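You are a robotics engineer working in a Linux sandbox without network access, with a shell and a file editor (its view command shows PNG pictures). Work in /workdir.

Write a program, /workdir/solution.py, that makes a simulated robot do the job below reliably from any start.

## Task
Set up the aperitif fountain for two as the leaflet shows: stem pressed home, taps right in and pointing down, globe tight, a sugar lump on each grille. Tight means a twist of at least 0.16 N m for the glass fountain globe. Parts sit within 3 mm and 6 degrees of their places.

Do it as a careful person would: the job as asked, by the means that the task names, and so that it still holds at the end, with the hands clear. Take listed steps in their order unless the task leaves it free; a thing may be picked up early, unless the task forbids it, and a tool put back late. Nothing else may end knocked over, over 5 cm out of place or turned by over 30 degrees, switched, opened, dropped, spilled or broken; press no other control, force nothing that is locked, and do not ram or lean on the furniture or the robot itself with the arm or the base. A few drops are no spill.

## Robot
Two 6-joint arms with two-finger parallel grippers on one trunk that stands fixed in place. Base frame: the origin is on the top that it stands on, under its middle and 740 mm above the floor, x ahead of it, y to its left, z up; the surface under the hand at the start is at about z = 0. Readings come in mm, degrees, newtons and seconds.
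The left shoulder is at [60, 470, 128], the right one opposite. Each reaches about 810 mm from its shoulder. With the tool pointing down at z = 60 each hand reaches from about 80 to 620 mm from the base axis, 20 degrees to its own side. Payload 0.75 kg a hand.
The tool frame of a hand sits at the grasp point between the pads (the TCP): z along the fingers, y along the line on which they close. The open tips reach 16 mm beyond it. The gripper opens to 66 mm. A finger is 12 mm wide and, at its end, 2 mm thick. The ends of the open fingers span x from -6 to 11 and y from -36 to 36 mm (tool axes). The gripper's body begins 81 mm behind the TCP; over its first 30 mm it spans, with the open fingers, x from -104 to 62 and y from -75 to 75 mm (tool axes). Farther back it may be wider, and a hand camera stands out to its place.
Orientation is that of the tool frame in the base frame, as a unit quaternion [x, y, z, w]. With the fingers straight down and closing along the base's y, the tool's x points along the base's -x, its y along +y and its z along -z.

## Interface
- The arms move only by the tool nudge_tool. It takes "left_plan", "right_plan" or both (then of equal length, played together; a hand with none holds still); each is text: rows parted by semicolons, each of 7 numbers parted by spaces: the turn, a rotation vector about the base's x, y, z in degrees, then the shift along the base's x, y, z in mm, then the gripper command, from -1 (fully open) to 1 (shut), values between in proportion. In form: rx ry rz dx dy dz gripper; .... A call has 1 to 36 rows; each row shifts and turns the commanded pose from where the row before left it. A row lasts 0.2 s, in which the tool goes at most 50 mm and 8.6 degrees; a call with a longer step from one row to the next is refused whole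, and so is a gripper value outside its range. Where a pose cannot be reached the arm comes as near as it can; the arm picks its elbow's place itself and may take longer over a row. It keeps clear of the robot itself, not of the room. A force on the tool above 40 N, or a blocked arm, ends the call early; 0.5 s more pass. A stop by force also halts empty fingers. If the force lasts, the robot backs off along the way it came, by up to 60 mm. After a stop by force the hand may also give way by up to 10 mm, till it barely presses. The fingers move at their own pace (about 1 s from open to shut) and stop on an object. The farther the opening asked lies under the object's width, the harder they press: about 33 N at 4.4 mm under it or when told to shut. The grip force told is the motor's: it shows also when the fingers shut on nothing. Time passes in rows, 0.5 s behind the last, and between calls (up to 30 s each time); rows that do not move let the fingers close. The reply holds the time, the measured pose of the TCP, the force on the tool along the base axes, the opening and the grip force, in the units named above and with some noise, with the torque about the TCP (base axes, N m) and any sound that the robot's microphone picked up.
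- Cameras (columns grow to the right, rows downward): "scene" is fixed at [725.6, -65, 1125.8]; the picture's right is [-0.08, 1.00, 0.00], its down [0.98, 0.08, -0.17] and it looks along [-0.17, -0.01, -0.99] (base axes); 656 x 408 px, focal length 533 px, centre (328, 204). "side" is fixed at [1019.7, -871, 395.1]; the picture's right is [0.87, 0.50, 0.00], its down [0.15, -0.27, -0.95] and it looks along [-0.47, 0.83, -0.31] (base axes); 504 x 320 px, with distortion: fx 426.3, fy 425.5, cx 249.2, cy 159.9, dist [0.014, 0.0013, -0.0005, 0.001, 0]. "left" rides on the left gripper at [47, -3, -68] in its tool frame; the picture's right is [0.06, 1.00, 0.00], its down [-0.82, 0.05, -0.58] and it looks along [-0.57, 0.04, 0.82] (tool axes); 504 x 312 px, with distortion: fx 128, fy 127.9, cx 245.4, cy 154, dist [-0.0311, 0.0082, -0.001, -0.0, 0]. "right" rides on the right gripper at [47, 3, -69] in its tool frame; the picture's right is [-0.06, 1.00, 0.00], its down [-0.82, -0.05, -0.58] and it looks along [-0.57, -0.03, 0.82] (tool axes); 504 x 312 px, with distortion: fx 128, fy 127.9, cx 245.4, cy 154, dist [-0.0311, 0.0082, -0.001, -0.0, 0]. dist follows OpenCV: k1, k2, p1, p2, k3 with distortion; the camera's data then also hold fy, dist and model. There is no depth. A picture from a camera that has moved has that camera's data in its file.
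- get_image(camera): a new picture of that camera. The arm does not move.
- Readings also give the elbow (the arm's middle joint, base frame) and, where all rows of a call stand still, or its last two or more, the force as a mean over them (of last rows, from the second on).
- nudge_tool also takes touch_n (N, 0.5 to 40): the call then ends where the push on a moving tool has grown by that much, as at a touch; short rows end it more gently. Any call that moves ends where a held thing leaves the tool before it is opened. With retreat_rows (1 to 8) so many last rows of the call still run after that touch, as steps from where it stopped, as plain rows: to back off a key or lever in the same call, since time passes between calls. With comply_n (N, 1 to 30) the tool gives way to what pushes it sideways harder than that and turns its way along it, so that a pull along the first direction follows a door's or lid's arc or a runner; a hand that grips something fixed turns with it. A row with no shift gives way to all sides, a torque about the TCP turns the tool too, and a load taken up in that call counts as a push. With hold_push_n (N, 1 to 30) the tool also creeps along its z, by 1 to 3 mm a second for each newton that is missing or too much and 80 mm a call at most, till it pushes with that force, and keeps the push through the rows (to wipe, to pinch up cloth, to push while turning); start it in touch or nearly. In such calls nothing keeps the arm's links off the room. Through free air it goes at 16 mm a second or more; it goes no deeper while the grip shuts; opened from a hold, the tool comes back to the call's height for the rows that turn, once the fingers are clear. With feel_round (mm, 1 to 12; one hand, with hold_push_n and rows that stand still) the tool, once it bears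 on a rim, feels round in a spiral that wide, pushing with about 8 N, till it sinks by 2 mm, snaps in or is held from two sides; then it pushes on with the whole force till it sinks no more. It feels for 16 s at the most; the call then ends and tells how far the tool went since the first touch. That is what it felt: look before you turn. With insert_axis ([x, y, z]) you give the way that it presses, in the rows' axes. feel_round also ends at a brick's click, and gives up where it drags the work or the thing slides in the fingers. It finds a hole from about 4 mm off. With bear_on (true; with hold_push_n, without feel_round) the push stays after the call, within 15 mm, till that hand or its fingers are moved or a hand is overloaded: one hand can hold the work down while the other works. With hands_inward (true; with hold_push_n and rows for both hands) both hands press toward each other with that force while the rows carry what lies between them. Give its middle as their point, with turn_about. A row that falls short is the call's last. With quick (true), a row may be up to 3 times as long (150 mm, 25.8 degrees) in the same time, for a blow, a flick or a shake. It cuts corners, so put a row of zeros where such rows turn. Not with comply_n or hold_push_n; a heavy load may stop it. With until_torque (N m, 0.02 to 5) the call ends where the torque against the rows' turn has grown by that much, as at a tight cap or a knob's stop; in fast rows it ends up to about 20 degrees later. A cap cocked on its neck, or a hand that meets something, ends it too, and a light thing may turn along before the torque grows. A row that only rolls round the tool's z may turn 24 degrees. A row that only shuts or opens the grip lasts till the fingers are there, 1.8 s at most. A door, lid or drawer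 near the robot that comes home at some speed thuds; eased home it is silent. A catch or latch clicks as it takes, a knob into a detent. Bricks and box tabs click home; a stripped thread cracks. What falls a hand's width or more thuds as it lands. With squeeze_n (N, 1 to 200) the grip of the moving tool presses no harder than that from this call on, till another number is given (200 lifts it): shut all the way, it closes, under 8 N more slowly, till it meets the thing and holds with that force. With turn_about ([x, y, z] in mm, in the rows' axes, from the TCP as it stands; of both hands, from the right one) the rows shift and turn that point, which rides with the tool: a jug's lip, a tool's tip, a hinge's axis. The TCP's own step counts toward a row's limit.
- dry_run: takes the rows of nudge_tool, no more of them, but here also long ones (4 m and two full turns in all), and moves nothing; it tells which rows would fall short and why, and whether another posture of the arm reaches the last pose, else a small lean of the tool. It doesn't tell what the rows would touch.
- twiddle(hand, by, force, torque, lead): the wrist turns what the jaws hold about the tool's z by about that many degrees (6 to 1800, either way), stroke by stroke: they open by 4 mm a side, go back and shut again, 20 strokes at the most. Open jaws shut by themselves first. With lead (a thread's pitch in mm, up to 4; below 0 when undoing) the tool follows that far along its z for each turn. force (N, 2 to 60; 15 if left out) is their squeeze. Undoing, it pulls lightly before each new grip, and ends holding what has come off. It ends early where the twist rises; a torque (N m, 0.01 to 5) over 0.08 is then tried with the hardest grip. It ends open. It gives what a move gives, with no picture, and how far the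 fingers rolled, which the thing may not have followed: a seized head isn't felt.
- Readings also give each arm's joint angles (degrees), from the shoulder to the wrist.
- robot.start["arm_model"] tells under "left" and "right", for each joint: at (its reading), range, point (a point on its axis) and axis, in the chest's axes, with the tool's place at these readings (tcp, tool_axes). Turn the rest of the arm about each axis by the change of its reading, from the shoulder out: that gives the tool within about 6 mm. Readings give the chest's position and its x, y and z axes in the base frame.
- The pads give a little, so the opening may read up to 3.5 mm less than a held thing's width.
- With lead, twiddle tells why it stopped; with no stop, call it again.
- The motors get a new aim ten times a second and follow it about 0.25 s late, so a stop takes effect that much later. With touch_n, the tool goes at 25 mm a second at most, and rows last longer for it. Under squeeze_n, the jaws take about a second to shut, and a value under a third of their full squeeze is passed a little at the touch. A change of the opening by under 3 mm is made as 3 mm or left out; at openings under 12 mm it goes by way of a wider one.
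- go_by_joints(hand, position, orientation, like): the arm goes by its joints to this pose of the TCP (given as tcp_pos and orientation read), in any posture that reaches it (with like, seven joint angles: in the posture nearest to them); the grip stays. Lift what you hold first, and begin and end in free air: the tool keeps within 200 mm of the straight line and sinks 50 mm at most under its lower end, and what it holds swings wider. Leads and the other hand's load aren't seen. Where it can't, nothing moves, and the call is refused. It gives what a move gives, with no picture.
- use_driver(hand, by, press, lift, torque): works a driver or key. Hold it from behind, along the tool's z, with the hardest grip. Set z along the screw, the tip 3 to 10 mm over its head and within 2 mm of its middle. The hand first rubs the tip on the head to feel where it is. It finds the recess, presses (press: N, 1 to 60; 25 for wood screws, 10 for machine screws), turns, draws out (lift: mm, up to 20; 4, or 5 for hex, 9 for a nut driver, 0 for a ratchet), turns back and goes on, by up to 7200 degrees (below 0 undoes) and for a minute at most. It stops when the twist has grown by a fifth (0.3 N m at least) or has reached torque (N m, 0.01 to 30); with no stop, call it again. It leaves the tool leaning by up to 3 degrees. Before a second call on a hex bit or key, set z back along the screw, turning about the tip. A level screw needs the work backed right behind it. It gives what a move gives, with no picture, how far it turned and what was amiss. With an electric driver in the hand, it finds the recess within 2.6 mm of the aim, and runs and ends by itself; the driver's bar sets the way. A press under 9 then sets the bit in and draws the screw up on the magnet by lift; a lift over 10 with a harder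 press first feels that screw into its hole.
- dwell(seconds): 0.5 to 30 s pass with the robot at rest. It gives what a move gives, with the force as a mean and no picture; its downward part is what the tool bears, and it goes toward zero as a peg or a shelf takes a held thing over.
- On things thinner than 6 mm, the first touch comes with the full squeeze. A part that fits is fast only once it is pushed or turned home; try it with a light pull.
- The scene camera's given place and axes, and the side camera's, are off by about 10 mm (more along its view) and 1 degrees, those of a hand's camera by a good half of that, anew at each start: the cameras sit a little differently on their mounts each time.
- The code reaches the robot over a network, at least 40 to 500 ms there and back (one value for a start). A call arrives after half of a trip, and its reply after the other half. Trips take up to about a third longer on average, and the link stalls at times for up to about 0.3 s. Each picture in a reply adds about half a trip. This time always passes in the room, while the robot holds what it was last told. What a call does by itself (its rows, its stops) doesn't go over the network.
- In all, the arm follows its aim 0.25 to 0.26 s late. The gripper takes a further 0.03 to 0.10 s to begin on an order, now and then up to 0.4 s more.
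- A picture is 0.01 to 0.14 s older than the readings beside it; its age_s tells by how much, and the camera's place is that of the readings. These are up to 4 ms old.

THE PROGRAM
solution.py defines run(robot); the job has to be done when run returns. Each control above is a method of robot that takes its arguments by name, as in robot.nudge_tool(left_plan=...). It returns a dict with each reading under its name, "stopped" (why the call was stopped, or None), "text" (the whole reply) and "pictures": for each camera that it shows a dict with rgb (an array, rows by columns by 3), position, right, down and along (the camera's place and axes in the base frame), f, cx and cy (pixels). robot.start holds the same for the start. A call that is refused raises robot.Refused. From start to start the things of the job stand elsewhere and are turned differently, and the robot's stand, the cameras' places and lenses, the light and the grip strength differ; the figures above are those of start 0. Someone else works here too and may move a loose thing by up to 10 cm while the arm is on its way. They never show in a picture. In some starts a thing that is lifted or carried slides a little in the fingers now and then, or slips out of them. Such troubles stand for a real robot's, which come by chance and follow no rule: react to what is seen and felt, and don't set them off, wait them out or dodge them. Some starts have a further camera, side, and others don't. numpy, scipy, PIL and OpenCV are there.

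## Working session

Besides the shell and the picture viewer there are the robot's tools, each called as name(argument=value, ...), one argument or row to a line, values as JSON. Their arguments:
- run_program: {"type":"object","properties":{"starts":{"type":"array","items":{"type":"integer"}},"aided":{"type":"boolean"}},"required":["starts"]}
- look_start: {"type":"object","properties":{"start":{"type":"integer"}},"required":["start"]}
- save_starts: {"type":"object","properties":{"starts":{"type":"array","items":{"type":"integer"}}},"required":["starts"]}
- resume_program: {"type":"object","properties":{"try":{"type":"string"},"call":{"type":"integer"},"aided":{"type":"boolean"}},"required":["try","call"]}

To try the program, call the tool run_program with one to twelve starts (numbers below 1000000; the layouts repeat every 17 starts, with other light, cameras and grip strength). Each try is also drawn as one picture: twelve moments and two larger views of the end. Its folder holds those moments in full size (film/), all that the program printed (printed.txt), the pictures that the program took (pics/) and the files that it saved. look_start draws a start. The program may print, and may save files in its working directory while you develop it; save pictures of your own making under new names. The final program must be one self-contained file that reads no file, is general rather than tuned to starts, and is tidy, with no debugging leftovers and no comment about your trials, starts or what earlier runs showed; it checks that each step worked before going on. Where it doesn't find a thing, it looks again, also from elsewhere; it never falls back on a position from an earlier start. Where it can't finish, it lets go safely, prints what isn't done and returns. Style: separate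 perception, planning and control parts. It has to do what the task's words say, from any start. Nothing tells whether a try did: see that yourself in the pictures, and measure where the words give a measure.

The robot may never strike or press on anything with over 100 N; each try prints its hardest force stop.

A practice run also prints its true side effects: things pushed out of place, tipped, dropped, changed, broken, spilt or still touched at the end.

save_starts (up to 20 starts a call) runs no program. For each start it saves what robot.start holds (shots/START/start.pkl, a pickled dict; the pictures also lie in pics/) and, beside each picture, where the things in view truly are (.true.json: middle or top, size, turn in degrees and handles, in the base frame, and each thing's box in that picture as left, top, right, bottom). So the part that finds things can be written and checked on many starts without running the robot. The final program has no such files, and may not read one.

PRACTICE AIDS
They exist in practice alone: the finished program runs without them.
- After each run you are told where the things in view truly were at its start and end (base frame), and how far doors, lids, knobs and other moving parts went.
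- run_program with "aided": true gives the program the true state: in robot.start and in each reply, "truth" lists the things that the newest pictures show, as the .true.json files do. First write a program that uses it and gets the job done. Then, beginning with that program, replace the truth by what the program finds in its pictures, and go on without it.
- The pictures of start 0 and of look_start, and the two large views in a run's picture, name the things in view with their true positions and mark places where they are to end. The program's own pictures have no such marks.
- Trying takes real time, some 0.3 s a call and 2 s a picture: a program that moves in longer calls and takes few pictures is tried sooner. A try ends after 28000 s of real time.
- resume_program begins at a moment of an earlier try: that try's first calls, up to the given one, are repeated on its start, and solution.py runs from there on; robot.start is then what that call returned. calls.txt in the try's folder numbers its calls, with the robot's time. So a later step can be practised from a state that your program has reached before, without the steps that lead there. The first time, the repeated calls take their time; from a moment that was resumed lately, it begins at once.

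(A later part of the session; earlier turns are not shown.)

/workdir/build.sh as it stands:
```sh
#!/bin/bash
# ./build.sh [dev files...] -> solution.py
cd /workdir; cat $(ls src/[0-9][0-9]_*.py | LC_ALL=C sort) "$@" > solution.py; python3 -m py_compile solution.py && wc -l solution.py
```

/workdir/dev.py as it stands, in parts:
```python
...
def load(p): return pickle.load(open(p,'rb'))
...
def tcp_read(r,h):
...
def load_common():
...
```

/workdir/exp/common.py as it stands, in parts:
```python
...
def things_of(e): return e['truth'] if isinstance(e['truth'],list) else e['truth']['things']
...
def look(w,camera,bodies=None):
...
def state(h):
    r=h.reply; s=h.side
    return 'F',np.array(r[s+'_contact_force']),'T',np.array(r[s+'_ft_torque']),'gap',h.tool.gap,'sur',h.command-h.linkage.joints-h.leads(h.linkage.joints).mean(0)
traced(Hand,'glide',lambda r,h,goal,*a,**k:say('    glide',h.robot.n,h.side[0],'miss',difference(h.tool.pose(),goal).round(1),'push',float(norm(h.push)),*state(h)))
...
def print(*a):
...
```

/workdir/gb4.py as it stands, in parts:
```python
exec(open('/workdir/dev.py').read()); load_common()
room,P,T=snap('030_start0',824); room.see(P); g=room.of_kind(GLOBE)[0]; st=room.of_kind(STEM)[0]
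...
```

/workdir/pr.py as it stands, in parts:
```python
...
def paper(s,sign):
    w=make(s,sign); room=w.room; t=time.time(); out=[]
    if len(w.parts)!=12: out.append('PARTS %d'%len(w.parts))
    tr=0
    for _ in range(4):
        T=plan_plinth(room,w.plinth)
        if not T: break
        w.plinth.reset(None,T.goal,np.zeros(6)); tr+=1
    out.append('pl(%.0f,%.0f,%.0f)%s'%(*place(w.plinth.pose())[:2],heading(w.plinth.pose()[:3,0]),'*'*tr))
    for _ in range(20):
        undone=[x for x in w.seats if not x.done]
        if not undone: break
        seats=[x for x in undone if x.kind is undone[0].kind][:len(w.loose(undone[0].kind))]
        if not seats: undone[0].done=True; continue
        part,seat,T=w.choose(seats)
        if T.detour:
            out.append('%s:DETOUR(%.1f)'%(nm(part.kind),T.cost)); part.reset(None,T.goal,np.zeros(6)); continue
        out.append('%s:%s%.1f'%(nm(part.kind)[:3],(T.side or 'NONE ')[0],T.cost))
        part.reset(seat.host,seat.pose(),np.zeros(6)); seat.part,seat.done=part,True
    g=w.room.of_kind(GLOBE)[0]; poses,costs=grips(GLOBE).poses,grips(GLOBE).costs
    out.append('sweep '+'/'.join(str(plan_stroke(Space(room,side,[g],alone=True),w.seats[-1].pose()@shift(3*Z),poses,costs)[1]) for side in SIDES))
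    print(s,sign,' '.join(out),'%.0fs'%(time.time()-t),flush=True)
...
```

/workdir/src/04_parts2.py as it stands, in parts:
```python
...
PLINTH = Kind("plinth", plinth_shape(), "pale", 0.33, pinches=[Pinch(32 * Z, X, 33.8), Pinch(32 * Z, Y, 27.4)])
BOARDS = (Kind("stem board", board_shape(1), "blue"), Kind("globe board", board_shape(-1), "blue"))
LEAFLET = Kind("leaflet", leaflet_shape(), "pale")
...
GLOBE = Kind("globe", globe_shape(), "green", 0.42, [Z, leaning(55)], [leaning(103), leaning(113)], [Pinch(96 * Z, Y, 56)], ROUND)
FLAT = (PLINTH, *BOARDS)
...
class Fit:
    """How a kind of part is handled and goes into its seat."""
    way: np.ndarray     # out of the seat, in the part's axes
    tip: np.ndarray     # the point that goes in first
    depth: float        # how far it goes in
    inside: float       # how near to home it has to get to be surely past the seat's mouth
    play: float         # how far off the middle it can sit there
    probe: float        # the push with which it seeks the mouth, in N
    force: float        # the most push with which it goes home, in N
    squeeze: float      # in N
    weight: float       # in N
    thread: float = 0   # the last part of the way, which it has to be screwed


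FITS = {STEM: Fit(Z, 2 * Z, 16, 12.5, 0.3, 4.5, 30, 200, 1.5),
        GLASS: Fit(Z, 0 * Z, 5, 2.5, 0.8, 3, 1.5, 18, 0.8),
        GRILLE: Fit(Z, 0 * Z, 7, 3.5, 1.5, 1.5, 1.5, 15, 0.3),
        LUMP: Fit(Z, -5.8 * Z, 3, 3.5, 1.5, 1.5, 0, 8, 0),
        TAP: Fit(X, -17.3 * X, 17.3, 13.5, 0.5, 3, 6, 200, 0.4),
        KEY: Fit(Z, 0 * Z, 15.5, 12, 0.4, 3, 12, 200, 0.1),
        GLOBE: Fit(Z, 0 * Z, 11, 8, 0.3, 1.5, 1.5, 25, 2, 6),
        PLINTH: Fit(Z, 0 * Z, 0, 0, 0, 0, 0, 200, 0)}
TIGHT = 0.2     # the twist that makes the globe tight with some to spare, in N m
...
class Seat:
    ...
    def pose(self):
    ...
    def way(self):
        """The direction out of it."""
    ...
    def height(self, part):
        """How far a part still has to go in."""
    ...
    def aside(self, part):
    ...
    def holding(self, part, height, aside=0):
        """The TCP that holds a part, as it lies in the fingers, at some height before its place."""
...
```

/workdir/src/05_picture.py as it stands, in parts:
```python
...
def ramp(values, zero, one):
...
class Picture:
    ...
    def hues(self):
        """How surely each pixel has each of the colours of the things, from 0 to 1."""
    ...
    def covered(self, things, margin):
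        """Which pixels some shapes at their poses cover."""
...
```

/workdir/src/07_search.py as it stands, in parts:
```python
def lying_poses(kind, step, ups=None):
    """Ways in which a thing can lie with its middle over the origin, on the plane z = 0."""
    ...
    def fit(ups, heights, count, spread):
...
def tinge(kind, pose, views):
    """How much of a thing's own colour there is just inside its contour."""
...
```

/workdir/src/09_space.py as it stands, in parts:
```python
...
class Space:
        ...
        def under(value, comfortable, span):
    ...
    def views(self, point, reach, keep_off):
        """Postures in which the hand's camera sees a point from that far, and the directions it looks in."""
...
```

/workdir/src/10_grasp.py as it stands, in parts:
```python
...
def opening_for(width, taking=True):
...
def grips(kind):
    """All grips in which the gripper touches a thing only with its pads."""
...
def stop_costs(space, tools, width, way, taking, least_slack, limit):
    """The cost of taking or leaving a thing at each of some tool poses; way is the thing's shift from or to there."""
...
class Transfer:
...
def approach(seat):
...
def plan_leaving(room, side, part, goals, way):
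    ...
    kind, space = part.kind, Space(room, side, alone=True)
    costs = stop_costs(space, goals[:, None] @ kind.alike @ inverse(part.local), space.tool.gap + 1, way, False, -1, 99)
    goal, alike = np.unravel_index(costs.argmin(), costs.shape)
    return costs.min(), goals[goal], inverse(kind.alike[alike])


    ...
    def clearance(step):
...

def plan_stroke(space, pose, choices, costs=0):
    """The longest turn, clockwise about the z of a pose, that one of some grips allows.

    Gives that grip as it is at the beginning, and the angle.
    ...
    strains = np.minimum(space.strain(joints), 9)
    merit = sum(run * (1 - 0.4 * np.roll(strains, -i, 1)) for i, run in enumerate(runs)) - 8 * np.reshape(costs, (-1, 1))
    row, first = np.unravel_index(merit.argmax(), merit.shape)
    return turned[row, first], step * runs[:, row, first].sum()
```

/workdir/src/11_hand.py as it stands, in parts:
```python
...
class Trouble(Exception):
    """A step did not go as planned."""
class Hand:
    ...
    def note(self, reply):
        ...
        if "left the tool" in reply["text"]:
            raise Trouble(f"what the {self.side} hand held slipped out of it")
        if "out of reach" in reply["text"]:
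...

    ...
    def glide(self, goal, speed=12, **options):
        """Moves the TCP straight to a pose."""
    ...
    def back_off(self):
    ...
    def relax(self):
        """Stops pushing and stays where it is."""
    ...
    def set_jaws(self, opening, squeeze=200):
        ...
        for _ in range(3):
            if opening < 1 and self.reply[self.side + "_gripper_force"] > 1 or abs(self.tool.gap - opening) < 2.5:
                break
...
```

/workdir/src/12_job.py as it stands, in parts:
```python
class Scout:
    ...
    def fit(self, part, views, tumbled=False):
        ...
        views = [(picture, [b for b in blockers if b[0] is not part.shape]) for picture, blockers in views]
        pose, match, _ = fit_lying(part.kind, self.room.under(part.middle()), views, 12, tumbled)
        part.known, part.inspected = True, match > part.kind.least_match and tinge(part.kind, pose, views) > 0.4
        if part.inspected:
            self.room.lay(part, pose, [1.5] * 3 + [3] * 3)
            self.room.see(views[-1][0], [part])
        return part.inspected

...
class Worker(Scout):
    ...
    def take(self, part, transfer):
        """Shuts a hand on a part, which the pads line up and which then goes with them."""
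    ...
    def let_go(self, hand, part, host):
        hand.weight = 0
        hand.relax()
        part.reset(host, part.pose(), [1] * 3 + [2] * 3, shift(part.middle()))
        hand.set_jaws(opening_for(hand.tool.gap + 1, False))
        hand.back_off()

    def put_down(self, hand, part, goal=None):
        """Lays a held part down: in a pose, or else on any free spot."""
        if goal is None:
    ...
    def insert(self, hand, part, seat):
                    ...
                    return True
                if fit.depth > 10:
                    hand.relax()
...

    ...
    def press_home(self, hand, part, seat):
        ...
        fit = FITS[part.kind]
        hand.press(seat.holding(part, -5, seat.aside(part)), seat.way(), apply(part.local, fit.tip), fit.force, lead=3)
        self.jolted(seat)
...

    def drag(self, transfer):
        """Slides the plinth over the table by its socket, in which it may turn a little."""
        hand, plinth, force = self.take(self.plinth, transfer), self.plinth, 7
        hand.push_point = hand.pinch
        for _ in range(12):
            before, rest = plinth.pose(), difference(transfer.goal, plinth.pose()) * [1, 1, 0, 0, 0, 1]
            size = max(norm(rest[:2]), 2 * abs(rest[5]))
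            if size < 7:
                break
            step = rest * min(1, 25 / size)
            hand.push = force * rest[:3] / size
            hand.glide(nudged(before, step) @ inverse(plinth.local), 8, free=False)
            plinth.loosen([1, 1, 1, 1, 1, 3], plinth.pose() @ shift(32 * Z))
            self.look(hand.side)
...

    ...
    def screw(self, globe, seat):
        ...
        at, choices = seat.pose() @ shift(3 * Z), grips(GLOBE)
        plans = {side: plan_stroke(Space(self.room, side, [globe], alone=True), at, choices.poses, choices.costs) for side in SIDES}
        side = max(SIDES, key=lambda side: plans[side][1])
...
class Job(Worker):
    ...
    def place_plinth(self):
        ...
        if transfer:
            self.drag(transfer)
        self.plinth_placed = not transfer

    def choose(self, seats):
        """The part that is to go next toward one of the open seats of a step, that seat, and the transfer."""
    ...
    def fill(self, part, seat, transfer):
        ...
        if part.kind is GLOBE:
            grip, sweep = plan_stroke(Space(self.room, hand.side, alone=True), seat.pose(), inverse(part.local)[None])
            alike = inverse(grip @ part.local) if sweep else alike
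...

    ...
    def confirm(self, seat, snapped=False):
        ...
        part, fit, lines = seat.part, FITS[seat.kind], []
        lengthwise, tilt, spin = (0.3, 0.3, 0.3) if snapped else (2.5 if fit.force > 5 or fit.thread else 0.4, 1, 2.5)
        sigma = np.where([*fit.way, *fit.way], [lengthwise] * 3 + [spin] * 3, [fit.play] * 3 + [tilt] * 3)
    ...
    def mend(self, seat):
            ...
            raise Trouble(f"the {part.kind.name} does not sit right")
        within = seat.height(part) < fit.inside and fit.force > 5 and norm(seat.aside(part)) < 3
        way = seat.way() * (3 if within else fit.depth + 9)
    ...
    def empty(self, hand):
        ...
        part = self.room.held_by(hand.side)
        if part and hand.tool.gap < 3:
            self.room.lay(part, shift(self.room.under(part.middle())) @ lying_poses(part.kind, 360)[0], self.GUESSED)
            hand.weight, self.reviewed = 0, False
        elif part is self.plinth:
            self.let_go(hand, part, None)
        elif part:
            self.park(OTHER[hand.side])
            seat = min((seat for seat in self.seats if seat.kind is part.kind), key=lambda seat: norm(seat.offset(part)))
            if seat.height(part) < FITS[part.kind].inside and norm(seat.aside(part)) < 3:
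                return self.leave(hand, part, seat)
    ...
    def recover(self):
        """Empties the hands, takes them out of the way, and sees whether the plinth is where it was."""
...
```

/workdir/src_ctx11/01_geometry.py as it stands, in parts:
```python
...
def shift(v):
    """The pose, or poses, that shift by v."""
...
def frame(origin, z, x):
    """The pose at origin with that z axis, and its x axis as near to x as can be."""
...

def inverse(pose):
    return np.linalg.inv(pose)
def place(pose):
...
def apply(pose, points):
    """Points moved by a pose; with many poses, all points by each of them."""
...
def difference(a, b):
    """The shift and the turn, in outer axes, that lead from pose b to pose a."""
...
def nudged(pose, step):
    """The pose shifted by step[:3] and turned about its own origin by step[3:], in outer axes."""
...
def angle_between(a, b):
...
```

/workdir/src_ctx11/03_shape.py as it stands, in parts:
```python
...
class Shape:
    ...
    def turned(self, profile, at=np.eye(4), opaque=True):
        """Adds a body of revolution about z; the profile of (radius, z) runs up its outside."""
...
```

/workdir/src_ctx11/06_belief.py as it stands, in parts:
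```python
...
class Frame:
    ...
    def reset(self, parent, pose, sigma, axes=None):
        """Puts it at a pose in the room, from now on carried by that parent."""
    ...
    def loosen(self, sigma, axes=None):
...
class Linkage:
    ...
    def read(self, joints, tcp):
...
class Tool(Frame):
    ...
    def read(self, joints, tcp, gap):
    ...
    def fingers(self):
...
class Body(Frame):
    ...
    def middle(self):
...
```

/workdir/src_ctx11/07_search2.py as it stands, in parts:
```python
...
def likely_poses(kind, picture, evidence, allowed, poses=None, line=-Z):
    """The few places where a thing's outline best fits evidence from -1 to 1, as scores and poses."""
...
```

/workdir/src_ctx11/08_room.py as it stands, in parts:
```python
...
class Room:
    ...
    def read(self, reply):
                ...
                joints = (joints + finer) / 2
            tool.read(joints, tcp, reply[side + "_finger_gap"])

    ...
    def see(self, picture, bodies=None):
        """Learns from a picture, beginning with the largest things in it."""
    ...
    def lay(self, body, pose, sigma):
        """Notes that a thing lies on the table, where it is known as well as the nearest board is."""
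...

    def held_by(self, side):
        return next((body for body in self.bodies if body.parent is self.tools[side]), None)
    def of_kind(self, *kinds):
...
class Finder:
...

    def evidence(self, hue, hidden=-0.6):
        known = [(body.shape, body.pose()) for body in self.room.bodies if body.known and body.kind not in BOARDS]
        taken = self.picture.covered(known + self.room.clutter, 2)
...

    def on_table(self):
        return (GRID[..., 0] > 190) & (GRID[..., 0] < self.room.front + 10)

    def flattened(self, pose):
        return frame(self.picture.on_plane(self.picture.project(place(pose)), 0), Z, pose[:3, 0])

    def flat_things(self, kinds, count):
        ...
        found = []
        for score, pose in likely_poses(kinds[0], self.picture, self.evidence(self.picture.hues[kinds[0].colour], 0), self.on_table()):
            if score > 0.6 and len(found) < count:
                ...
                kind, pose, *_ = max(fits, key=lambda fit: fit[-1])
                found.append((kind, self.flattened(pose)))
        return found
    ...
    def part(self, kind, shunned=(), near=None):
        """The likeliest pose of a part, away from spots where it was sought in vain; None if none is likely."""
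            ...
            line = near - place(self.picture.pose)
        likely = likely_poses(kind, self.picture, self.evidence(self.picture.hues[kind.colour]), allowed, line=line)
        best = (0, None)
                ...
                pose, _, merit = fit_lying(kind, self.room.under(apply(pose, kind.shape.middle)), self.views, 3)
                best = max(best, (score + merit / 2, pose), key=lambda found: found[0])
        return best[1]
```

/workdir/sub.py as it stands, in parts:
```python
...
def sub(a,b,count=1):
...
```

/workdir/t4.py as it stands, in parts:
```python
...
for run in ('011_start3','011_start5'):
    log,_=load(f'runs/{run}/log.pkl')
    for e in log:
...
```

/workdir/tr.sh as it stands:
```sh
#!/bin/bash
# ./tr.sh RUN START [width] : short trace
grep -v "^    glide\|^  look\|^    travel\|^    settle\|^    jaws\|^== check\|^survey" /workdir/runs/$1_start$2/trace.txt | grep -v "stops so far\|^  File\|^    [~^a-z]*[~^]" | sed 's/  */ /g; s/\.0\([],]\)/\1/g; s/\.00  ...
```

```bash
cd /workdir; export OMP_NUM_THREADS=1; python3 - <<'E'
from sub import sub
sub('''    thread: float = 0   # the last part of the way, which it has to be screwed
''','''    thread: float = 0   # the last part of the way, which it has to be screwed
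    beyond: float = 5   # how far past home the hand may press

    @property
    def deep(self):
        return self.depth > 10
''')
sub("TAP: Fit(X, -17.3 * X, 17.3, 13.5, 0.5, 3, 6, 200, 0.4),","TAP: Fit(X, -17.3 * X, 17.3, 13.5, 0.5, 3, 6, 200, 0.4, beyond=1.6),")
sub("GLOBE: Fit(Z, 0 * Z, 11, 8, 0.3, 1.5, 1.5, 25, 2, 6),","GLOBE: Fit(Z, 0 * Z, 11, 8, 0.3, 1.5, 1.5, 200, 2, thread=6),")
sub("PLINTH: Fit(Z, 0 * Z, 0, 0, 0, 0, 0, 200, 0)}","PLINTH: Fit(Z, 0 * Z, 0, 0, 0, 0, 0, 200, 6)}")
sub("seat.holding(part, -5, seat.aside(part))","seat.holding(part, -fit.beyond, seat.aside(part))")
sub("if fit.depth > 10:","if fit.deep:")
sub("2.5 if fit.force > 5 or fit.thread else 0.4","2.5 if fit.deep else 0.4")
sub("seat.height(part) < fit.inside and fit.force > 5 and norm","seat.height(part) < fit.inside and fit.deep and not fit.thread and norm")
# drag
sub('''        """Slides the plinth over the table by its socket, in which it may turn a little."""
        hand, plinth, force = self.take(self.plinth, transfer), self.plinth, 7
        hand.push_point = hand.pinch
''','''        """Slides the plinth over the table by its socket, bearing some of its weight, till it twists in the fingers."""
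        hand, plinth, force = self.take(self.plinth, transfer), self.plinth, 5
        hand.push_point, hand.weight = hand.pinch, FITS[PLINTH].weight
''')
sub("            if size < 7:\n","            if size < 7 or hand.tool.gap > transfer.width + 4.5:\n")
sub("plinth.loosen([1, 1, 1, 1, 1, 3], plinth","plinth.loosen([1, 1, 1, 1, 1, 5], plinth")
sub('''            hand.glide(nudged(before, step) @ inverse(plinth.local), 8, free=False)
''','''            hand.glide(flattened(nudged(before, step)) @ inverse(plinth.local), 8, free=False)
''')
sub('''        hand.relax()
        hand.set_jaws(opening_for(transfer.width))
        plinth.reset(None, frame(place(plinth.pose()) * [1, 1, 0], Z, plinth.pose()[:3, 0]), [4, 4, 0.3, 0.1, 0.1, 4])
        self.look(hand.side)
        hand.back_off()
        self.look(hand.side)
''','''        self.release_plinth(hand)

    def release_plinth(self, hand):
        hand.weight = 0
        hand.relax()
        hand.set_jaws(opening_for(hand.tool.gap))
        self.plinth.reset(None, flattened(self.plinth.pose()), [4, 4, 0.3, 0.1, 0.1, 5])
        self.look(hand.side)
        hand.back_off()
        self.look(hand.side)
''')
sub('''            self.drag(transfer)
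''','''            self.drag(transfer)
            if (self.plinth.match or 0) < 0.55:
                self.recover()
''')
sub('''        if part and hand.tool.gap < 3:
            self.room.lay(part, shift(self.room.under(part.middle())) @ lying_poses(part.kind, 360)[0], self.GUESSED)
            hand.weight, self.reviewed = 0, False
        elif part is self.plinth:
            self.let_go(hand, part, None)
''','''        if part is self.plinth:
            self.release_plinth(hand)
        elif part and hand.tool.gap < 3:
            self.room.lay(part, shift(self.room.under(part.middle())) @ lying_poses(part.kind, 360)[0], self.GUESSED)
            hand.weight, self.reviewed = 0, False
''')
sub('''raise Trouble(f"what the {self.side} hand held slipped out of it")''','''raise Trouble("a thing slipped out of the fingers")''')
sub('''def inverse(pose):''','''def flattened(pose):
    """A pose laid flat on the plane z = 0."""
    return frame(place(pose) * [1, 1, 0], Z, pose[:3, 0])


def inverse(pose):''')
sub('''    def flattened(self, pose):
        return frame(self''','''    def on_the_table(self, pose):
        """The pose flat on the table that looks like a given one."""
        return frame(self''')
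sub("self.flattened(","self.on_the_table(",3)
sub("def on_table(self):","def table_cells(self):"); sub("self.on_table()","self.table_cells()",3)
# stroke start must be approachable
sub('''def plan_stroke(space, pose, choices, costs=0):
    """The longest turn, clockwise about the z of a pose, that one of some grips allows.
''','''def plan_stroke(space, pose, choices, way, costs=0):
    """The longest turn, clockwise about the z of a pose, that one of some grips on the globe allows; it comes from way.
''')
sub(''' - 8 * np.reshape(costs, (-1, 1))
''','''
    merit -= 8 * np.reshape(costs, (-1, 1)) + stop_costs(space, pose @ turned, grips(GLOBE).widths[0], way, True, 0, 9)
''')
sub("return turned[row, first], step * runs[:, row, first].sum()","return turned[row, first], step * runs[:, row, first].sum() * np.isfinite(merit.max())")
sub("at, choices.poses, choices.costs)","at, choices.poses, 0 * Z, choices.costs)")
sub("inverse(part.local)[None])","inverse(part.local)[None], approach(seat))")
# laying down: least change of attitude
sub('''False, -1, 99)
''','''False, -1, 99)
    if len(goals) > 1:
        costs += angle_between((goals[:, None] @ kind.alike)[..., 2, :3], part.pose()[2, :3]) / 40
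''')
# fits
sub('''        part.known, part.inspected = True, match > part.kind.least_match and tinge(part.kind, pose, views) > 0.4
        if part.inspected:
            self.room.lay(part, pose, [1.5] * 3 + [3] * 3)
            self.room.see(views[-1][0], [part])
''','''        part.inspected = match > part.kind.least_match and tinge(part.kind, pose, views) > 0.4 and self.room.has_room(part.kind, pose)
        part.known = True
        if part.inspected:
            self.room.lay(part, pose, [1.5] * 3 + [3] * 3)
            self.room.see(views[-1][0], [part])
            part.inspected = part.match is None or part.match > 0.7 * part.kind.least_match
''')
sub('''    def held_by(self, side):''','''    def has_room(self, kind, pose):
        """Whether a thing can be at a pose without reaching into another that has been made out."""
        points = apply(pose, kind.balls[:, :3])
        return all(body.shape.clearance(apply(inverse(body.pose()), points)).min() > -6
                   for body in self.bodies if body.known and (body.inspected or body.kind is LEAFLET))

    def held_by(self, side):''')
sub('''                best = max(best, (score + merit / 2, pose), key=lambda found: found[0])''',
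'''                best = max(best, ((score + merit / 2) * self.room.has_room(kind, pose), pose), key=lambda found: found[0])''')
sub('''    def evidence(self, hue, hidden=-0.6):
        known = [(body.shape, body.pose()) for body in self.room.bodies if body.known and body.kind not in BOARDS]''',
'''    def evidence(self, hue, hidden=-0.6, grounds=BOARDS):
        known = [(body.shape, body.pose()) for body in self.room.bodies if body.known and body.kind not in grounds]''')
sub('''        likely = likely_poses(kind, self.picture, self.evidence(self.picture.hues[kind.colour]), allowed, line=line)''',
'''        hue, grounds = self.picture.hues[kind.colour], BOARDS
        if kind.colour != "pale" and (shunned or near is not None):
            plinth = self.picture.covered([(body.shape, body.pose()) for body in self.room.of_kind(PLINTH)], 2)
            hue, grounds = np.where(plinth, ramp(hue, 0.7, 1), hue), FLAT
        likely = likely_poses(kind, self.picture, self.evidence(hue, grounds=grounds), allowed, line=line)''')
sub("views, 12, tumbled)","views, 12 if part.shape.radius > 25 else 21, tumbled)")
E
grep -n "def angle_between" -A3 src/01_geometry.py; grep -n "def frame" -A8 src/01_geometry.py
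sed -i 's/@shift(3\*Z),poses,costs)/@shift(3*Z),poses,0*Z,costs)/' pr.py; cat d3.py | head -40
```

```text
118:def angle_between(a, b):
119-    return np.arccos(np.clip((unit(a) * unit(b)).sum(-1), -1, 1)) / RAD
120-
121-
63:def frame(origin, z, x):
64-    """The pose at origin with that z axis, and its x axis as near to x as can be."""
65-    z = unit(z)
66-    y = unit(np.cross(z, x))
67-    pose = shift(np.broadcast_to(origin, y.shape))
68-    pose[..., :3, 0], pose[..., :3, 1], pose[..., :3, 2] = np.cross(y, z), y, z
69-    return pose
70-
71-
exec(open('/workdir/d2.py').read().split("if __name__")[0])
def survey(room,P):
    f=Finder(room,P); room.front=f.table_front()
    for kind,pose in f.flat_things([PLINTH],1)+f.flat_things(BOARDS,2): room.add(kind,pose,[30,30,.1,.05,.05,2])
    room.add(LEAFLET,f.leaflet(),np.zeros(6)); room.clutter=f.clutter(); room.see(P)
    for kind in (GRILLE,GRILLE,STEM,GLOBE,TAP,TAP,GLASS,GLASS,LUMP,LUMP,KEY,KEY):
        pose=f.part(kind)
        if pose is not None: room.add(kind,pose,[3]*6)
def draw(room,P,fn=None,k=2):
    im=cv2.resize(np.clip(P.rgb[...,::-1],0,255).astype(np.uint8),None,fx=k,fy=k,interpolation=cv2.INTER_CUBIC)
    for b in room.bodies:
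        for p in Edges(P,b.shape,b.pose(),spacing=2.5).pixels: cv2.circle(im,(int(((p[0]+.5)*k-.5)*16),int(((p[1]+.5)*k-.5)*16)),12,(255,0,255),-1,cv2.LINE_AA,4)
    for c,_ in room.clutter:
        for p in P.project(c.centres): cv2.circle(im,(int(p[0]*k),int(p[1]*k)),2,(0,0,255),-1)
    return im
if __name__=='__main__':
  for s in eval(sys.argv[1]):
    st=start_of(s); room=Room(st); P=Picture('scene',st['pictures']['scene']); T=truth(s)+truth((s+17)%34); t0=time.time(); survey(room,P); out=[]
    pl=room.of_kind(PLINTH)[0]; off=pl.middle()-[t for t in T if 'plinth' in t['name']][0]['centre']
    for b in room.bodies:
        w=b.kind.name.split()[-1]
        tt=[t for t in T if (t['name'].startswith('board') and t['name'].endswith(b.kind.name.split()[0]) if w=='board' else t['name'].endswith(w) and not t['name'].startswith('board'))]
        m=place(b.pose()@shift(-96*X)) if w=='leaflet' else b.middle()
        if not tt: continue
        t=min(tt,key=lambda t:norm((m-off-t['centre'])[:2])); d=norm((m-off-t['centre'])[:2]); dy=(heading(b.pose()[:3,0])-t['yaw']+(90 if w=='leaflet' else 0)+180)%360-180
        tilt=angle_between(b.pose()[:3,2],Z)
        if d>18 or (w in('plinth','board','leaflet') and abs(dy)>4): out.append('%s d%d yaw%d'%(w,d,dy))
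        elif w in('stem','globe','glass') and abs(tilt-t['tilt'])>25: out.append('(%s tilt %d/%d)'%(w,tilt,t['tilt']))
    print(s,len(room.bodies),'clutter',len(room.clutter),off.round(0),out,'%.0fs'%(time.time()-t0),flush=True)
    cv2.imwrite('v/s%d.jpg'%s,draw(room,P),[1,85])
```

```bash
cd /workdir; export OMP_NUM_THREADS=1; (python3 pr.py "range(17)" "[1]" > v/pr.txt 2>&1 &) ; python3 d3.py "range(17)" 2>&1 | cut -c1-200; sleep 100; cat v/pr.txt | cut -c1-220
```

```text
0 15 clutter 1 [-14.  -8.  -0.] ['leaflet d27 yaw-22', 'globe d376 yaw132'] 18s
1 16 clutter 1 [ 0. 22.  0.] ['leaflet d108 yaw0', 'stem d38 yaw168', 'key d306 yaw7'] 21s
2 16 clutter 1 [17. 12. -0.] ['leaflet d30 yaw1'] 19s
3 16 clutter 1 [-7. -2. -0.] ['leaflet d28 yaw0'] 18s
4 16 clutter 1 [-16.   8.  -0.] ['leaflet d25 yaw0'] 23s
5 16 clutter 1 [ 8. -1.  0.] ['(glass tilt 119/15)'] 20s
6 16 clutter 1 [ 4. 19. -0.] ['leaflet d26 yaw-1'] 16s
7 16 clutter 1 [-2.  1. -0.] ['leaflet d19 yaw-7', 'globe d349 yaw96', 'glass d683 yaw81'] 22s
8 16 clutter 1 [ 4. -3. -0.] ['leaflet d20 yaw3'] 23s
9 16 clutter 1 [ 1. -4. -0.] [] 16s
10 16 clutter 1 [19.  2. -0.] [] 15s
11 16 clutter 0 [-5. -3. -0.] ['stem d62 yaw-35', 'globe d230 yaw37', 'tap d269 yaw33'] 16s
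12 16 clutter 1 [ 9.  3. -0.] [] 14s
13 16 clutter 1 [ 2. -9.  0.] ['leaflet d18 yaw0', 'grille d189 yaw159', 'globe d988 yaw-18'] 17s
14 16 clutter 1 [-5.  3. -0.] ['leaflet d40 yaw-8'] 17s
15 16 clutter 1 [-1.  2. -0.] ['leaflet d30 yaw-1'] 22s
16 16 clutter 1 [ 7.  5. -0.] ['(glass tilt 110/13)'] 16s
0 1 pl(483,-35,-57)* stem:DETOUR(2.8) ste:l3.6 gla:r0.0 gla:l0.0 gri:l0.6 gri:r0.6 lum:r2.6 lump:DETOUR(4.5) lum:l1.7 tap:r0.3 tap:l0.5 key:l1.1 key:r2.0 glo:r0.0 sweep 72/96 23s
1 1 pl(451,-61,152)* ste:l0.4 gla:r0.0 gla:l0.0 gri:r0.4 gri:l0.6 lum:r1.8 lum:l2.0 tap:l0.7 tap:r1.6 key:r0.3 key:l1.1 glo:r0.0 sweep 72/120 12s
2 1 pl(493,-4,-99)* ste:l0.3 gla:r0.0 gla:l0.0 gri:l0.0 gri:r0.6 lum:l1.1 lum:r1.5 tap:l0.0 tap:r0.7 key:l0.4 key:r1.3 glo:r0.0 sweep 90/72 23s
3 1 pl(427,56,18)* ste:l1.0 gla:l0.0 gla:r0.0 gri:r0.1 gri:l0.6 lum:r1.6 lum:l2.8 tap:r0.1 tap:l0.3 key:r1.5 key:l1.7 glo:r0.0 sweep 120/84 13s
4 1 pl(471,13,50)* ste:l0.6 gla:l0.0 gla:r0.0 gri:r0.6 gri:l0.6 lum:r1.6 lum:l2.2 tap:r0.2 tap:l0.5 key:r1.2 key:l2.4 glo:r0.1 sweep 90/90 19s
5 1 pl(414,104,31)* ste:l1.3 gla:l0.0 gla:r0.0 gri:r0.6 gri:l2.4 lum:r1.5 lum:l2.4 tap:r0.0 tap:l0.8 key:l0.5 key:r1.1 glo:r0.0 sweep 120/60 16s
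6 1 pl(446,57,21)* ste:l0.2 gla:l0.0 gla:r0.0 gri:r0.6 gri:l0.6 lum:r1.9 lum:l3.2 tap:r0.2 tap:l1.4 key:l0.3 key:r0.4 glo:r0.0 sweep 120/78 16s
7 1 pl(409,93,106)* stem:DETOUR(0.4) ste:l0.1 gla:l0.0 gla:r1.0 gri:r0.6 gri:l1.3 lum:l1.4 lum:r1.7 tap:l0.0 tap:r1.8 key:l0.4 key:r2.0 glo:r0.0 sweep 120/72 17s
8 1 pl(458,67,31)* ste:l0.8 gla:l0.0 gla:r0.0 gri:l0.4 gri:r0.6 lum:l2.0 lum:r2.2 tap:r0.1 tap:l1.2 key:l0.5 key:r1.1 glo:r0.1 sweep 114/66 12s
9 1 pl(459,3,-55)* ste:l1.0 gla:r0.0 gla:l0.0 gri:l0.6 gri:r0.6 lum:l1.5 lum:r3.4 tap:l0.0 tap:r0.7 key:r0.5 key:l1.1 glo:r0.0 sweep 84/84 14s
10 1 pl(486,-31,-73)* ste:l1.7 gla:r0.0 gla:l0.0 gri:l0.4 gri:r0.6 lum:l1.5 lum:r1.7 tap:DETOUR(0.0) tap:r0.0 tap:r2.8 key:r0.3 key:l1.2 glo:r0.0 sweep 72/84 25s
11 1 pl(482,26,-128)* ste:l0.6 gla:r0.0 glass:DETOUR(0.4) gla:l0.2 gri:r0.6 gri:l0.6 lum:r1.6 lum:l3.0 tap:r0.1 tap:l1.9 key:l0.5 key:r1.2 glo:r0.0 sweep 78/78 16s
12 1 pl(479,-32,125)* stem:DETOUR(2.3) ste:l2.2 gla:l0.0 gla:r0.0 gri:l0.6 gri:r0.6 lum:l2.2 lump:DETOUR(3.9) lum:r2.3 tap:r0.8 tap:DETOUR(3.8) tap:r2.3 key:r0.5 key:l1.2 glo:r0.0 sweep 78/96 16s
13 1 pl(450,-16,-50)* stem:DETOUR(1.8) ste:l1.9 gla:r0.0 gla:l0.0 gri:r0.6 gri:l0.6 lump:DETOUR(3.8) lum:l1.7 lump:DETOUR(4.2) lum:r2.4 tap:l0.0 tap:r0.6 key:r0.7 key:l1.1 glo:r0.0 sweep 66/102 14s
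14 1 pl(505,24,-105)* ste:l1.4 gla:r0.0 gla:l0.0 gri:r0.3 gri:l0.6 lum:r1.5 lum:l1.9 tap:l0.3 tap:r0.3 key:r0.5 key:l0.9 glo:r0.0 sweep 84/66 18s
15 1 pl(472,-13,94) ste:l3.8 gla:l0.0 gla:r0.0 gri:l0.6 gri:r0.6 lum:l1.5 lum:r1.7 tap:l0.1 tap:r0.3 key:r0.5 key:l1.1 glo:r0.0 sweep 90/72 16s
16 1 pl(494,-16,100)* ste:l2.6 gla:l0.0 gla:r0.0 gri:l0.6 gri:r0.6 lum:l1.6 lum:r2.9 tap:l0.0 tap:r0.7 key:l1.1 key:r1.9 glo:r0.0 sweep 60/96 19s
```

```bash
cd /workdir; ./build.sh exp/common.py; echo /workdir/runs/030_start9/ck/0622_next.pkl > exp/resume.txt; ls runs/030_start9/ck | tail -7; sed -n '620,624p' runs/030_start9/calls.txt | cut -c1-100
```

```text
2843 solution.py
0557_next.pkl
0564_next.pkl
0622_next.pkl
0624_recover.pkl
0628_next.pkl
0629_recover.pkl
0633_next.pkl
620 1306.6 s nudge_tool
621 1306.7 s get_image
622 1307.2 s get_image
623 1314.5 s nudge_tool
624 1317.8 s nudge_tool
```

resume_program(
  try="030_start9",
  call=622,
  aided=true,
)

```text
start 9: the program ran to its end; ended at 1898 s after 279 calls; force stops 0; side effects: none; picture: runs/031_start9/film.png
truly, at the start (base frame, mm): marble fountain plinth middle [479.0, -17.0, 19.0], turned -10.0 degrees; aperitif glass middle [496.0, -152.0, 49.0], turned 179.0 degrees; sugar grille middle [613.0, -261.0, 16.0], turned 171.0 degrees; sugar lump middle [629.0, -384.0, 14.0], turned 114.0 degrees; brass fountain tap middle [458.0, -356.0, 18.0], turned 50.0 degrees; black tap key middle [596.0, -462.0, 15.0], turned -41.0 degrees; aperitif glass middle [669.0, 196.0, 46.0], turned -110.0 degrees; sugar grille middle [610.0, 338.0, 16.0], turned -100.0 degrees; sugar lump middle [630.0, 415.0, 14.0], turned -138.0 degrees; brass fountain tap middle [530.0, 245.0, 18.0], turned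 -90.0 degrees; black tap key middle [491.0, 402.0, 23.0], turned -39.0 degrees; fountain stem middle [413.0, 217.0, 20.0], turned 124.0 degrees; glass fountain globe middle [343.0, -304.0, 52.0], turned 147.0 degrees; board with fountain globe middle [506.0, -291.0, 15.0], turned 90.0 degrees; aperitif fountain leaflet middle [175.0, 90.0, 133.0], turned 88.0 degrees
truly, at the end (base frame, mm): marble fountain plinth middle [461.0, 0.0, 19.0], turned -54.0 degrees; aperitif glass middle [503.0, -56.0, 61.0], turned -80.0 degrees; sugar grille middle [504.0, -56.0, 103.0], turned -81.0 degrees; sugar lump middle [502.0, -57.0, 110.0], turned 126.0 degrees; brass fountain tap middle [486.0, -34.0, 159.0], turned -54.0 degrees; black tap key middle [503.0, -57.0, 176.0], turned -56.0 degrees; aperitif glass middle [420.0, 56.0, 61.0], turned 165.0 degrees; sugar grille middle [421.0, 56.0, 103.0], turned -138.0 degrees; sugar lump middle [419.0, 55.0, 110.0], turned 128.0 degrees; brass fountain tap middle [436.0, 34.0, 159.0], turned 127.0 degrees; black tap key middle [419.0, 57.0, 176.0], turned -51.0 degrees; fountain stem middle [461.0, 0.0, 104.0], turned -53.0 degrees; glass fountain globe middle [462.0, -1.0, 228.0], turned -30.0 degrees; striped t-shirt middle [326.0, -576.0, 31.0], its own corners (two of the hem, then the upper outer ends) [[292.0, -548.0, 2.0], [350.0, -559.0, 1.0], [412.0, -544.0, 1.0], [278.0, -613.0, 1.0]], the middle of its top edge [391.0, -595.0, 19.0], 20% lying open; board with fountain globe middle [506.0, -291.0, 15.0], turned 90.0 degrees; board with fountain stem middle [533.0, 321.0, 15.0], turned 82.0 degrees
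The fountain is set up.
```

```bash
cd /workdir; ./tr.sh 031 9 220 | head -50
```

```text
stroke 639 [0.06 0.05 0.01 0.02 0.03 0.03 0.08 0.09 0.07] h 5.30 [462, -2, 233] -67 [461, 0, 19] -53.00
stroke 655 [0.12 0.06 0.08 0.02 0.08 0.08 0.11 0.11 0.11] h 5.41 [462, -2, 233] -61 [461, 0, 19] -53.00
stroke 671 [ 0.06 0.13 0.07 -0.01 0.06 0.06 0.11 0.1 0.17] h 5.03 [460, -1, 233] -137 [461, 0, 19] -53.00
stroke 688 [0.11 0.07 0.07 0.03 0.05 0.08 0.12 0.12 0.11] h 4.61 [460, 1, 233] 147 [461, 0, 19] -53.00
stroke 706 [0.08 0.1 0.06 0.03 0.06 0.11 0.09 0.12 0.1 ] h 4.21 [461, 1, 232] 76 [461, 0, 19] -53.00
stroke 722 [0.1 0.03 0.05 0.02 0.06 0.07 0.08 0.11 0.11] h 3.82 [463, 0, 232] -5 [461, 0, 19] -53.00
stroke 739 [0.08 0.05 0.08 0.06 0.08 0.12 0.09 0.12 0.1 ] h 3.50 [461, -2, 232] -82 [461, 0, 19] -53.00
stroke 756 [0.07 0.05 0.07 0.04 0.1 0.1 0.12 0.06 0.14] h 3.13 [460, -1, 231] -153 [461, 0, 19] -53.00
stroke 773 [0.11 0.08 0.06 0.05 0.06 0.08 0.12 0.15 0.12] h 2.72 [460, 1, 231] 131 [461, 0, 19] -53.00
stroke 789 [0.1 0.09 0.02 0.04 0.1 0.1 0.11 0.13 0.16] h 2.36 [462, 1, 230] 51 [461, 0, 19] -53.00
stroke 805 [0.08 0.09 0.08 0.07 0.06 0.1 0.09 0.1 0.1 ] h 1.93 [462, -1, 230] -25 [461, 0, 19] -53.00
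stroke 821 [0.08 0.12 0.1 0.01 0.06 0.06 0.14 0.13 0.11] h 1.71 [461, -2, 230] -86 [461, 0, 19] -53.00
stroke 838 [0.13 0.11 0.07 0.07 0.08 0.05 0.13 0.12 0.11] h 1.38 [460, -1, 230] -122 [461, 0, 19] -54.00
stroke 855 [0.1 0.07 0.11 0.04 0.06 0.13 0.07 0.11 0.09] h 1.12 [459, 0, 229] 176 [461, 0, 19] -54.00
stroke 871 [0.1 0.04 0.06 0.06 0.07 0.04 0.08 0.12 0.13] h 0.75 [461, 2, 229] 101 [461, 0, 19] -54.00
stroke 885 [0.08 0.07 0.12 0.14 0.32 0.31] h 0.35 [462, 1, 229] 26 [461, 0, 19] -54.00
REVIEW 897 stem[-0.4 0.1 0. 0.4 0.1 0.8] glass[ 0.6 0.3 1.1 0.3 -0.2 0.6] glass[ 0.3 0.4 0.6 1.7 -0.6 -0.5] grille[ 1.6 0.1 0.1 -0.4 -1.6 0.3] grille[ 0.7 -1.6 0.2 -1.8 0.3 5.7] lump[ 0.3 -1.9 -0.1 -0.9 -0.1 0.7] lump[ 0
!!!! The fountain is set up.
END [] calls 901 real 625 cpu 27
```

View /workdir/runs/031_start9/film.png

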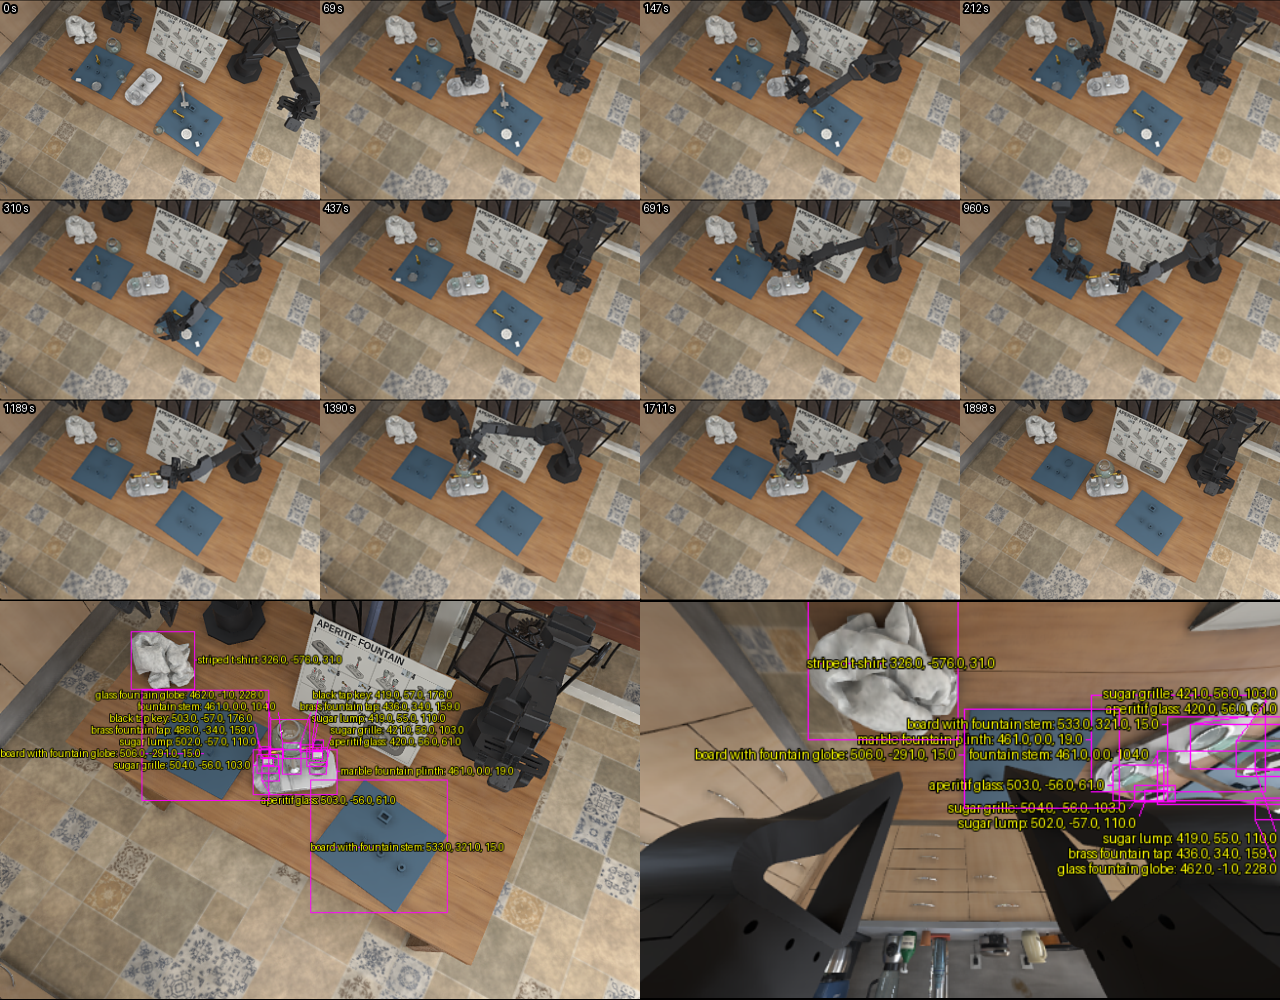

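```bash
cd /workdir; sed -n '/^stroke 871/,/^REVIEW/p' runs/031_start9/trace.txt | sed 's/  */ /g; s/sur .*//' | cut -c1-150; cat > sc.py <<'E'
exec(open('/workdir/dev.py').read()); load_common()
run=sys.argv[1].replace('.','_start'); side=sys.argv[2]; a,b=int(sys.argv[3]),int(sys.argv[4]); T0=None
for n,name,k,r in load(f'runs/{run}/log.pkl'):
    if not a<=n<=b: continue
    if name=='get_image':
        th=things_of(r); print(n,'img',[(t['name'].split()[-1],t['centre'],t['yaw'],t['tilt']) for t in th if t['name'].split()[-1] in('globe','plinth','stem') and not t['name'].startswith('board')]); continue
    T=tcp_read(r,side); T0=T if T0 is None else T0
    print(n,'t %.1f'%r['t'],difference(T,T0).round(1),'F',r[side+'_contact_force'],'T',r[side+'_ft_torque'],r[side+'_finger_gap'],r[side+'_gripper_force'],r.get('heard',''))
E
python3 sc.py 031.9 right 872 899; grep -l "stroke\|twiddle" runs/01*/trace.txt runs/02[0-2]*/trace.txt runs/01*/printed.txt 2>/dev/null
```

```text
stroke 871 [0.1 0.04 0.06 0.06 0.07 0.04 0.08 0.12 0.13] h 0.75 [461.0, 2.0, 229.0] 101.00 [461.0, 0.0, 19.0] -54.00
 jaws 872 (66.0,) gap 66.00 grip 0.10
 look 874 left board:0.52 board:0.91 grille:0.76 stem:0.68 globe:0.73 tap:0.34 lump:0.67 key:0.28 (0.9s)
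 look 875 right board:0.55 board:0.65 plinth:0.51 grille:0.65 grille:0.61 stem:0.54 globe:0.55 tap:0.51 tap:0.50 glass:0.42 lump:0.63 lump:0.67 key:0.
 glide 876 l miss [-1.4 0.7 -0.4 -0. 0. -0.3] push 0.00 F [ 3.2 -5.2 1.8] T [-0.01 0.04 0.06] gap 66.00 
 settle 877 l 1.5 [-1.1 0.4 -0.9 -0.3 -0.4 -0.6]
 jaws 878 (0, 13.0) gap 55.80 grip 10.80
stroke 885 [0.08 0.07 0.12 0.14 0.32 0.31] h 0.35 [462.0, 1.0, 229.0] 26.00 [461.0, 0.0, 19.0] -54.00
 jaws 886 (66.0,) gap 66.00 grip 0.10
 glide 888 l miss [ 0.6 2.9 -0.1 0.2 0.1 0.1] push 0.00 F [ 3. -6.7 1.7] T [-0.07 -0.05 -0.06] gap 66.00 
== checkpoint 888 next
 travel 890 r q [ 0. -21. 101. 0. 90. 0.] miss 
 travel 892 l q [ 19. 58. 43. 83. 98. 137.] miss 
 look 893 left board:0.64 board:0.74 plinth:0.56 grille:0.46 grille:0.49 stem:0.52 globe:0.64 tap:0.52 tap:0.61 glass:0.60 glass:0.45 lump:0.66 lump:0
 travel 894 l q [ -1. -19. 98. 0. 91. -1.] miss 
 travel 896 r q [ 63. 11. 113. -99. 31. -121.] miss 
 look 897 right board:0.58 board:0.68 plinth:0.55 grille:0.57 grille:0.53 stem:0.55 globe:0.50 tap:0.57 tap:0.48 glass:0.42 glass:0.44 lump:0.80 lump:
REVIEW 897 stem[-0.4 0.1 0. 0.4 0.1 0.8] glass[ 0.6 0.3 1.1 0.3 -0.2 0.6] glass[ 0.3 0.4 0.6 1.7 -0.6 -0.5] grille[ 1.6 0.1 0.1 -0.4 -1.6 0.3] grille[
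872 t 1807.6 [ 0.  0.  0. -0. -0. -0.] F [-0.3, -0.5, -0.1] T [0.01, 0.01, 0.0] 63.0 0.1 
873 t 1814.7 [ 0.  0.  0. -0. -0. -0.] F [0.0, 0.6, 0.4] T [-0.02, -0.01, 0.0] 63.0 0.0 
874 img [('plinth', [461.0, 0.0, 19.0], -54.0, 0), ('stem', [461.0, 0.0, 104.0], -53.0, 0), ('globe', [462.0, 1.0, 229.0], 26.0, 0)]
875 img [('plinth', [461.0, 0.0, 19.0], -54.0, 0), ('stem', [461.0, 0.0, 104.0], -53.0, 0), ('globe', [462.0, 1.0, 229.0], 26.0, 0)]
876 t 1817.3 [ 0.  0.  0. -0. -0. -0.] F [0.4, 0.7, 0.1] T [0.04, -0.02, 0.0] 63.0 0.1 
877 t 1818.9 [ 0.  0.  0. -0. -0. -0.] F [-0.2, 0.2, 0.3] T [-0.01, -0.01, 0.01] 63.0 0.0 
878 t 1821.0 [ 0.  0.  0. -0. -0. -0.] F [0.4, 0.3, 0.1] T [-0.03, 0.02, 0.03] 63.0 0.0 
879 t 1822.8 [ 0.  0.  0. -0. -0. -0.] F [1.3, -0.1, 0.8] T [0.0, -0.03, -0.01] 63.0 0.0 
880 t 1824.6 [ 0.  0.  0. -0. -0. -0.] F [-0.2, -0.8, -1.0] T [0.01, -0.03, -0.02] 63.0 0.0 
881 t 1826.5 [ 0.  0.  0. -0. -0. -0.] F [0.2, -0.7, 0.4] T [0.01, 0.01, -0.02] 63.0 0.1 
882 t 1828.5 [ 0.  0.  0. -0. -0. -0.] F [0.0, -0.1, 0.3] T [-0.01, 0.0, -0.04] 63.0 0.1 
883 t 1830.5 [ 0.  0.  0. -0. -0. -0.] F [-0.9, 0.4, -0.8] T [0.02, 0.01, 0.0] 63.0 0.1 
884 t 1832.5 [ 0.  0.  0. -0. -0. -0.] F [-0.7, 0.3, -0.2] T [-0.01, 0.0, 0.03] 63.0 0.0 
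885 t 1833.5 [ 0.  0.  0. -0. -0. -0.] F [-0.5, 0.9, -0.1] T [-0.02, -0.01, 0.0] 63.0 0.1 
886 t 1834.7 [ 0.  0.  0. -0. -0. -0.] F [-0.4, 0.1, -0.4] T [0.04, -0.02, 0.02] 63.0 0.0 
887 t 1840.0 [ 0.  0.  0. -0. -0. -0.] F [0.1, -0.6, -0.2] T [0.0, -0.03, 0.0] 63.0 0.1 
888 t 1842.0 [ 0.  0.  0. -0. -0. -0.] F [-0.7, 0.5, 0.5] T [0.0, -0.03, -0.01] 63.0 0.2 
889 t 1850.3 [   4.7 -414.3   52.3  119.9   13.  -120.8] F [0.4, -0.9, -2.3] T [0.01, -0.11, 0.1] 63.0 0.1 
890 t 1853.5 [ -50.5 -423.6   95.7 -101.6   -7.7   91.2] F [0.1, 0.2, -0.8] T [-0.02, -0.07, 0.01] 63.0 0.2 
891 t 1862.0 [ -50.7 -423.8   97.1 -101.6   -7.6   91. ] F [-0.5, -1.0, -0.1] T [-0.03, -0.09, -0.01] 63.0 0.1 
892 t 1863.6 [ -50.7 -423.8   97.3 -101.6   -7.6   91. ] F [0.6, 0.6, -0.7] T [0.0, -0.08, -0.03] 63.0 0.0 
893 img [('plinth', [461.0, 0.0, 19.0], -54.0, 0), ('stem', [461.0, 0.0, 104.0], -53.0, 0), ('globe', [462.0, -1.0, 228.0], -30.0, 0)]
894 t 1871.2 [ -50.8 -424.    97.6 -101.8   -7.6   90.9] F [0.2, 0.3, -1.2] T [0.0, -0.01, 0.0] 63.0 0.0 
895 t 1879.2 [  85.5 -176.5   28.7   15.4   20.7  -40. ] F [-1.3, 0.4, 2.1] T [-0.05, -0.01, -0.16] 63.0 0.0 
896 t 1883.0 [ -8.1  -6.9 -25.7 -31.2  -3.2   8.7] F [0.9, 0.9, 0.2] T [-0.03, -0.02, -0.1] 63.0 0.0 
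897 img [('plinth', [461.0, 0.0, 19.0], -54.0, 0), ('stem', [461.0, 0.0, 104.0], -53.0, 0), ('globe', [462.0, -1.0, 228.0], -30.0, 0)]
898 t 1884.8 [ -8.3  -7.  -26.1 -31.3  -3.1   8.8] F [0.2, 0.7, 0.2] T [0.01, -0.04, -0.08] 63.0 0.1 
899 t 1885.9 [ -7.5  -7.9 -26.6 -31.3  -3.    8.7] F [0.5, 2.3, 0.2] T [0.01, -0.06, -0.04] 63.0 0.1 
runs/018_start9/trace.txt
```

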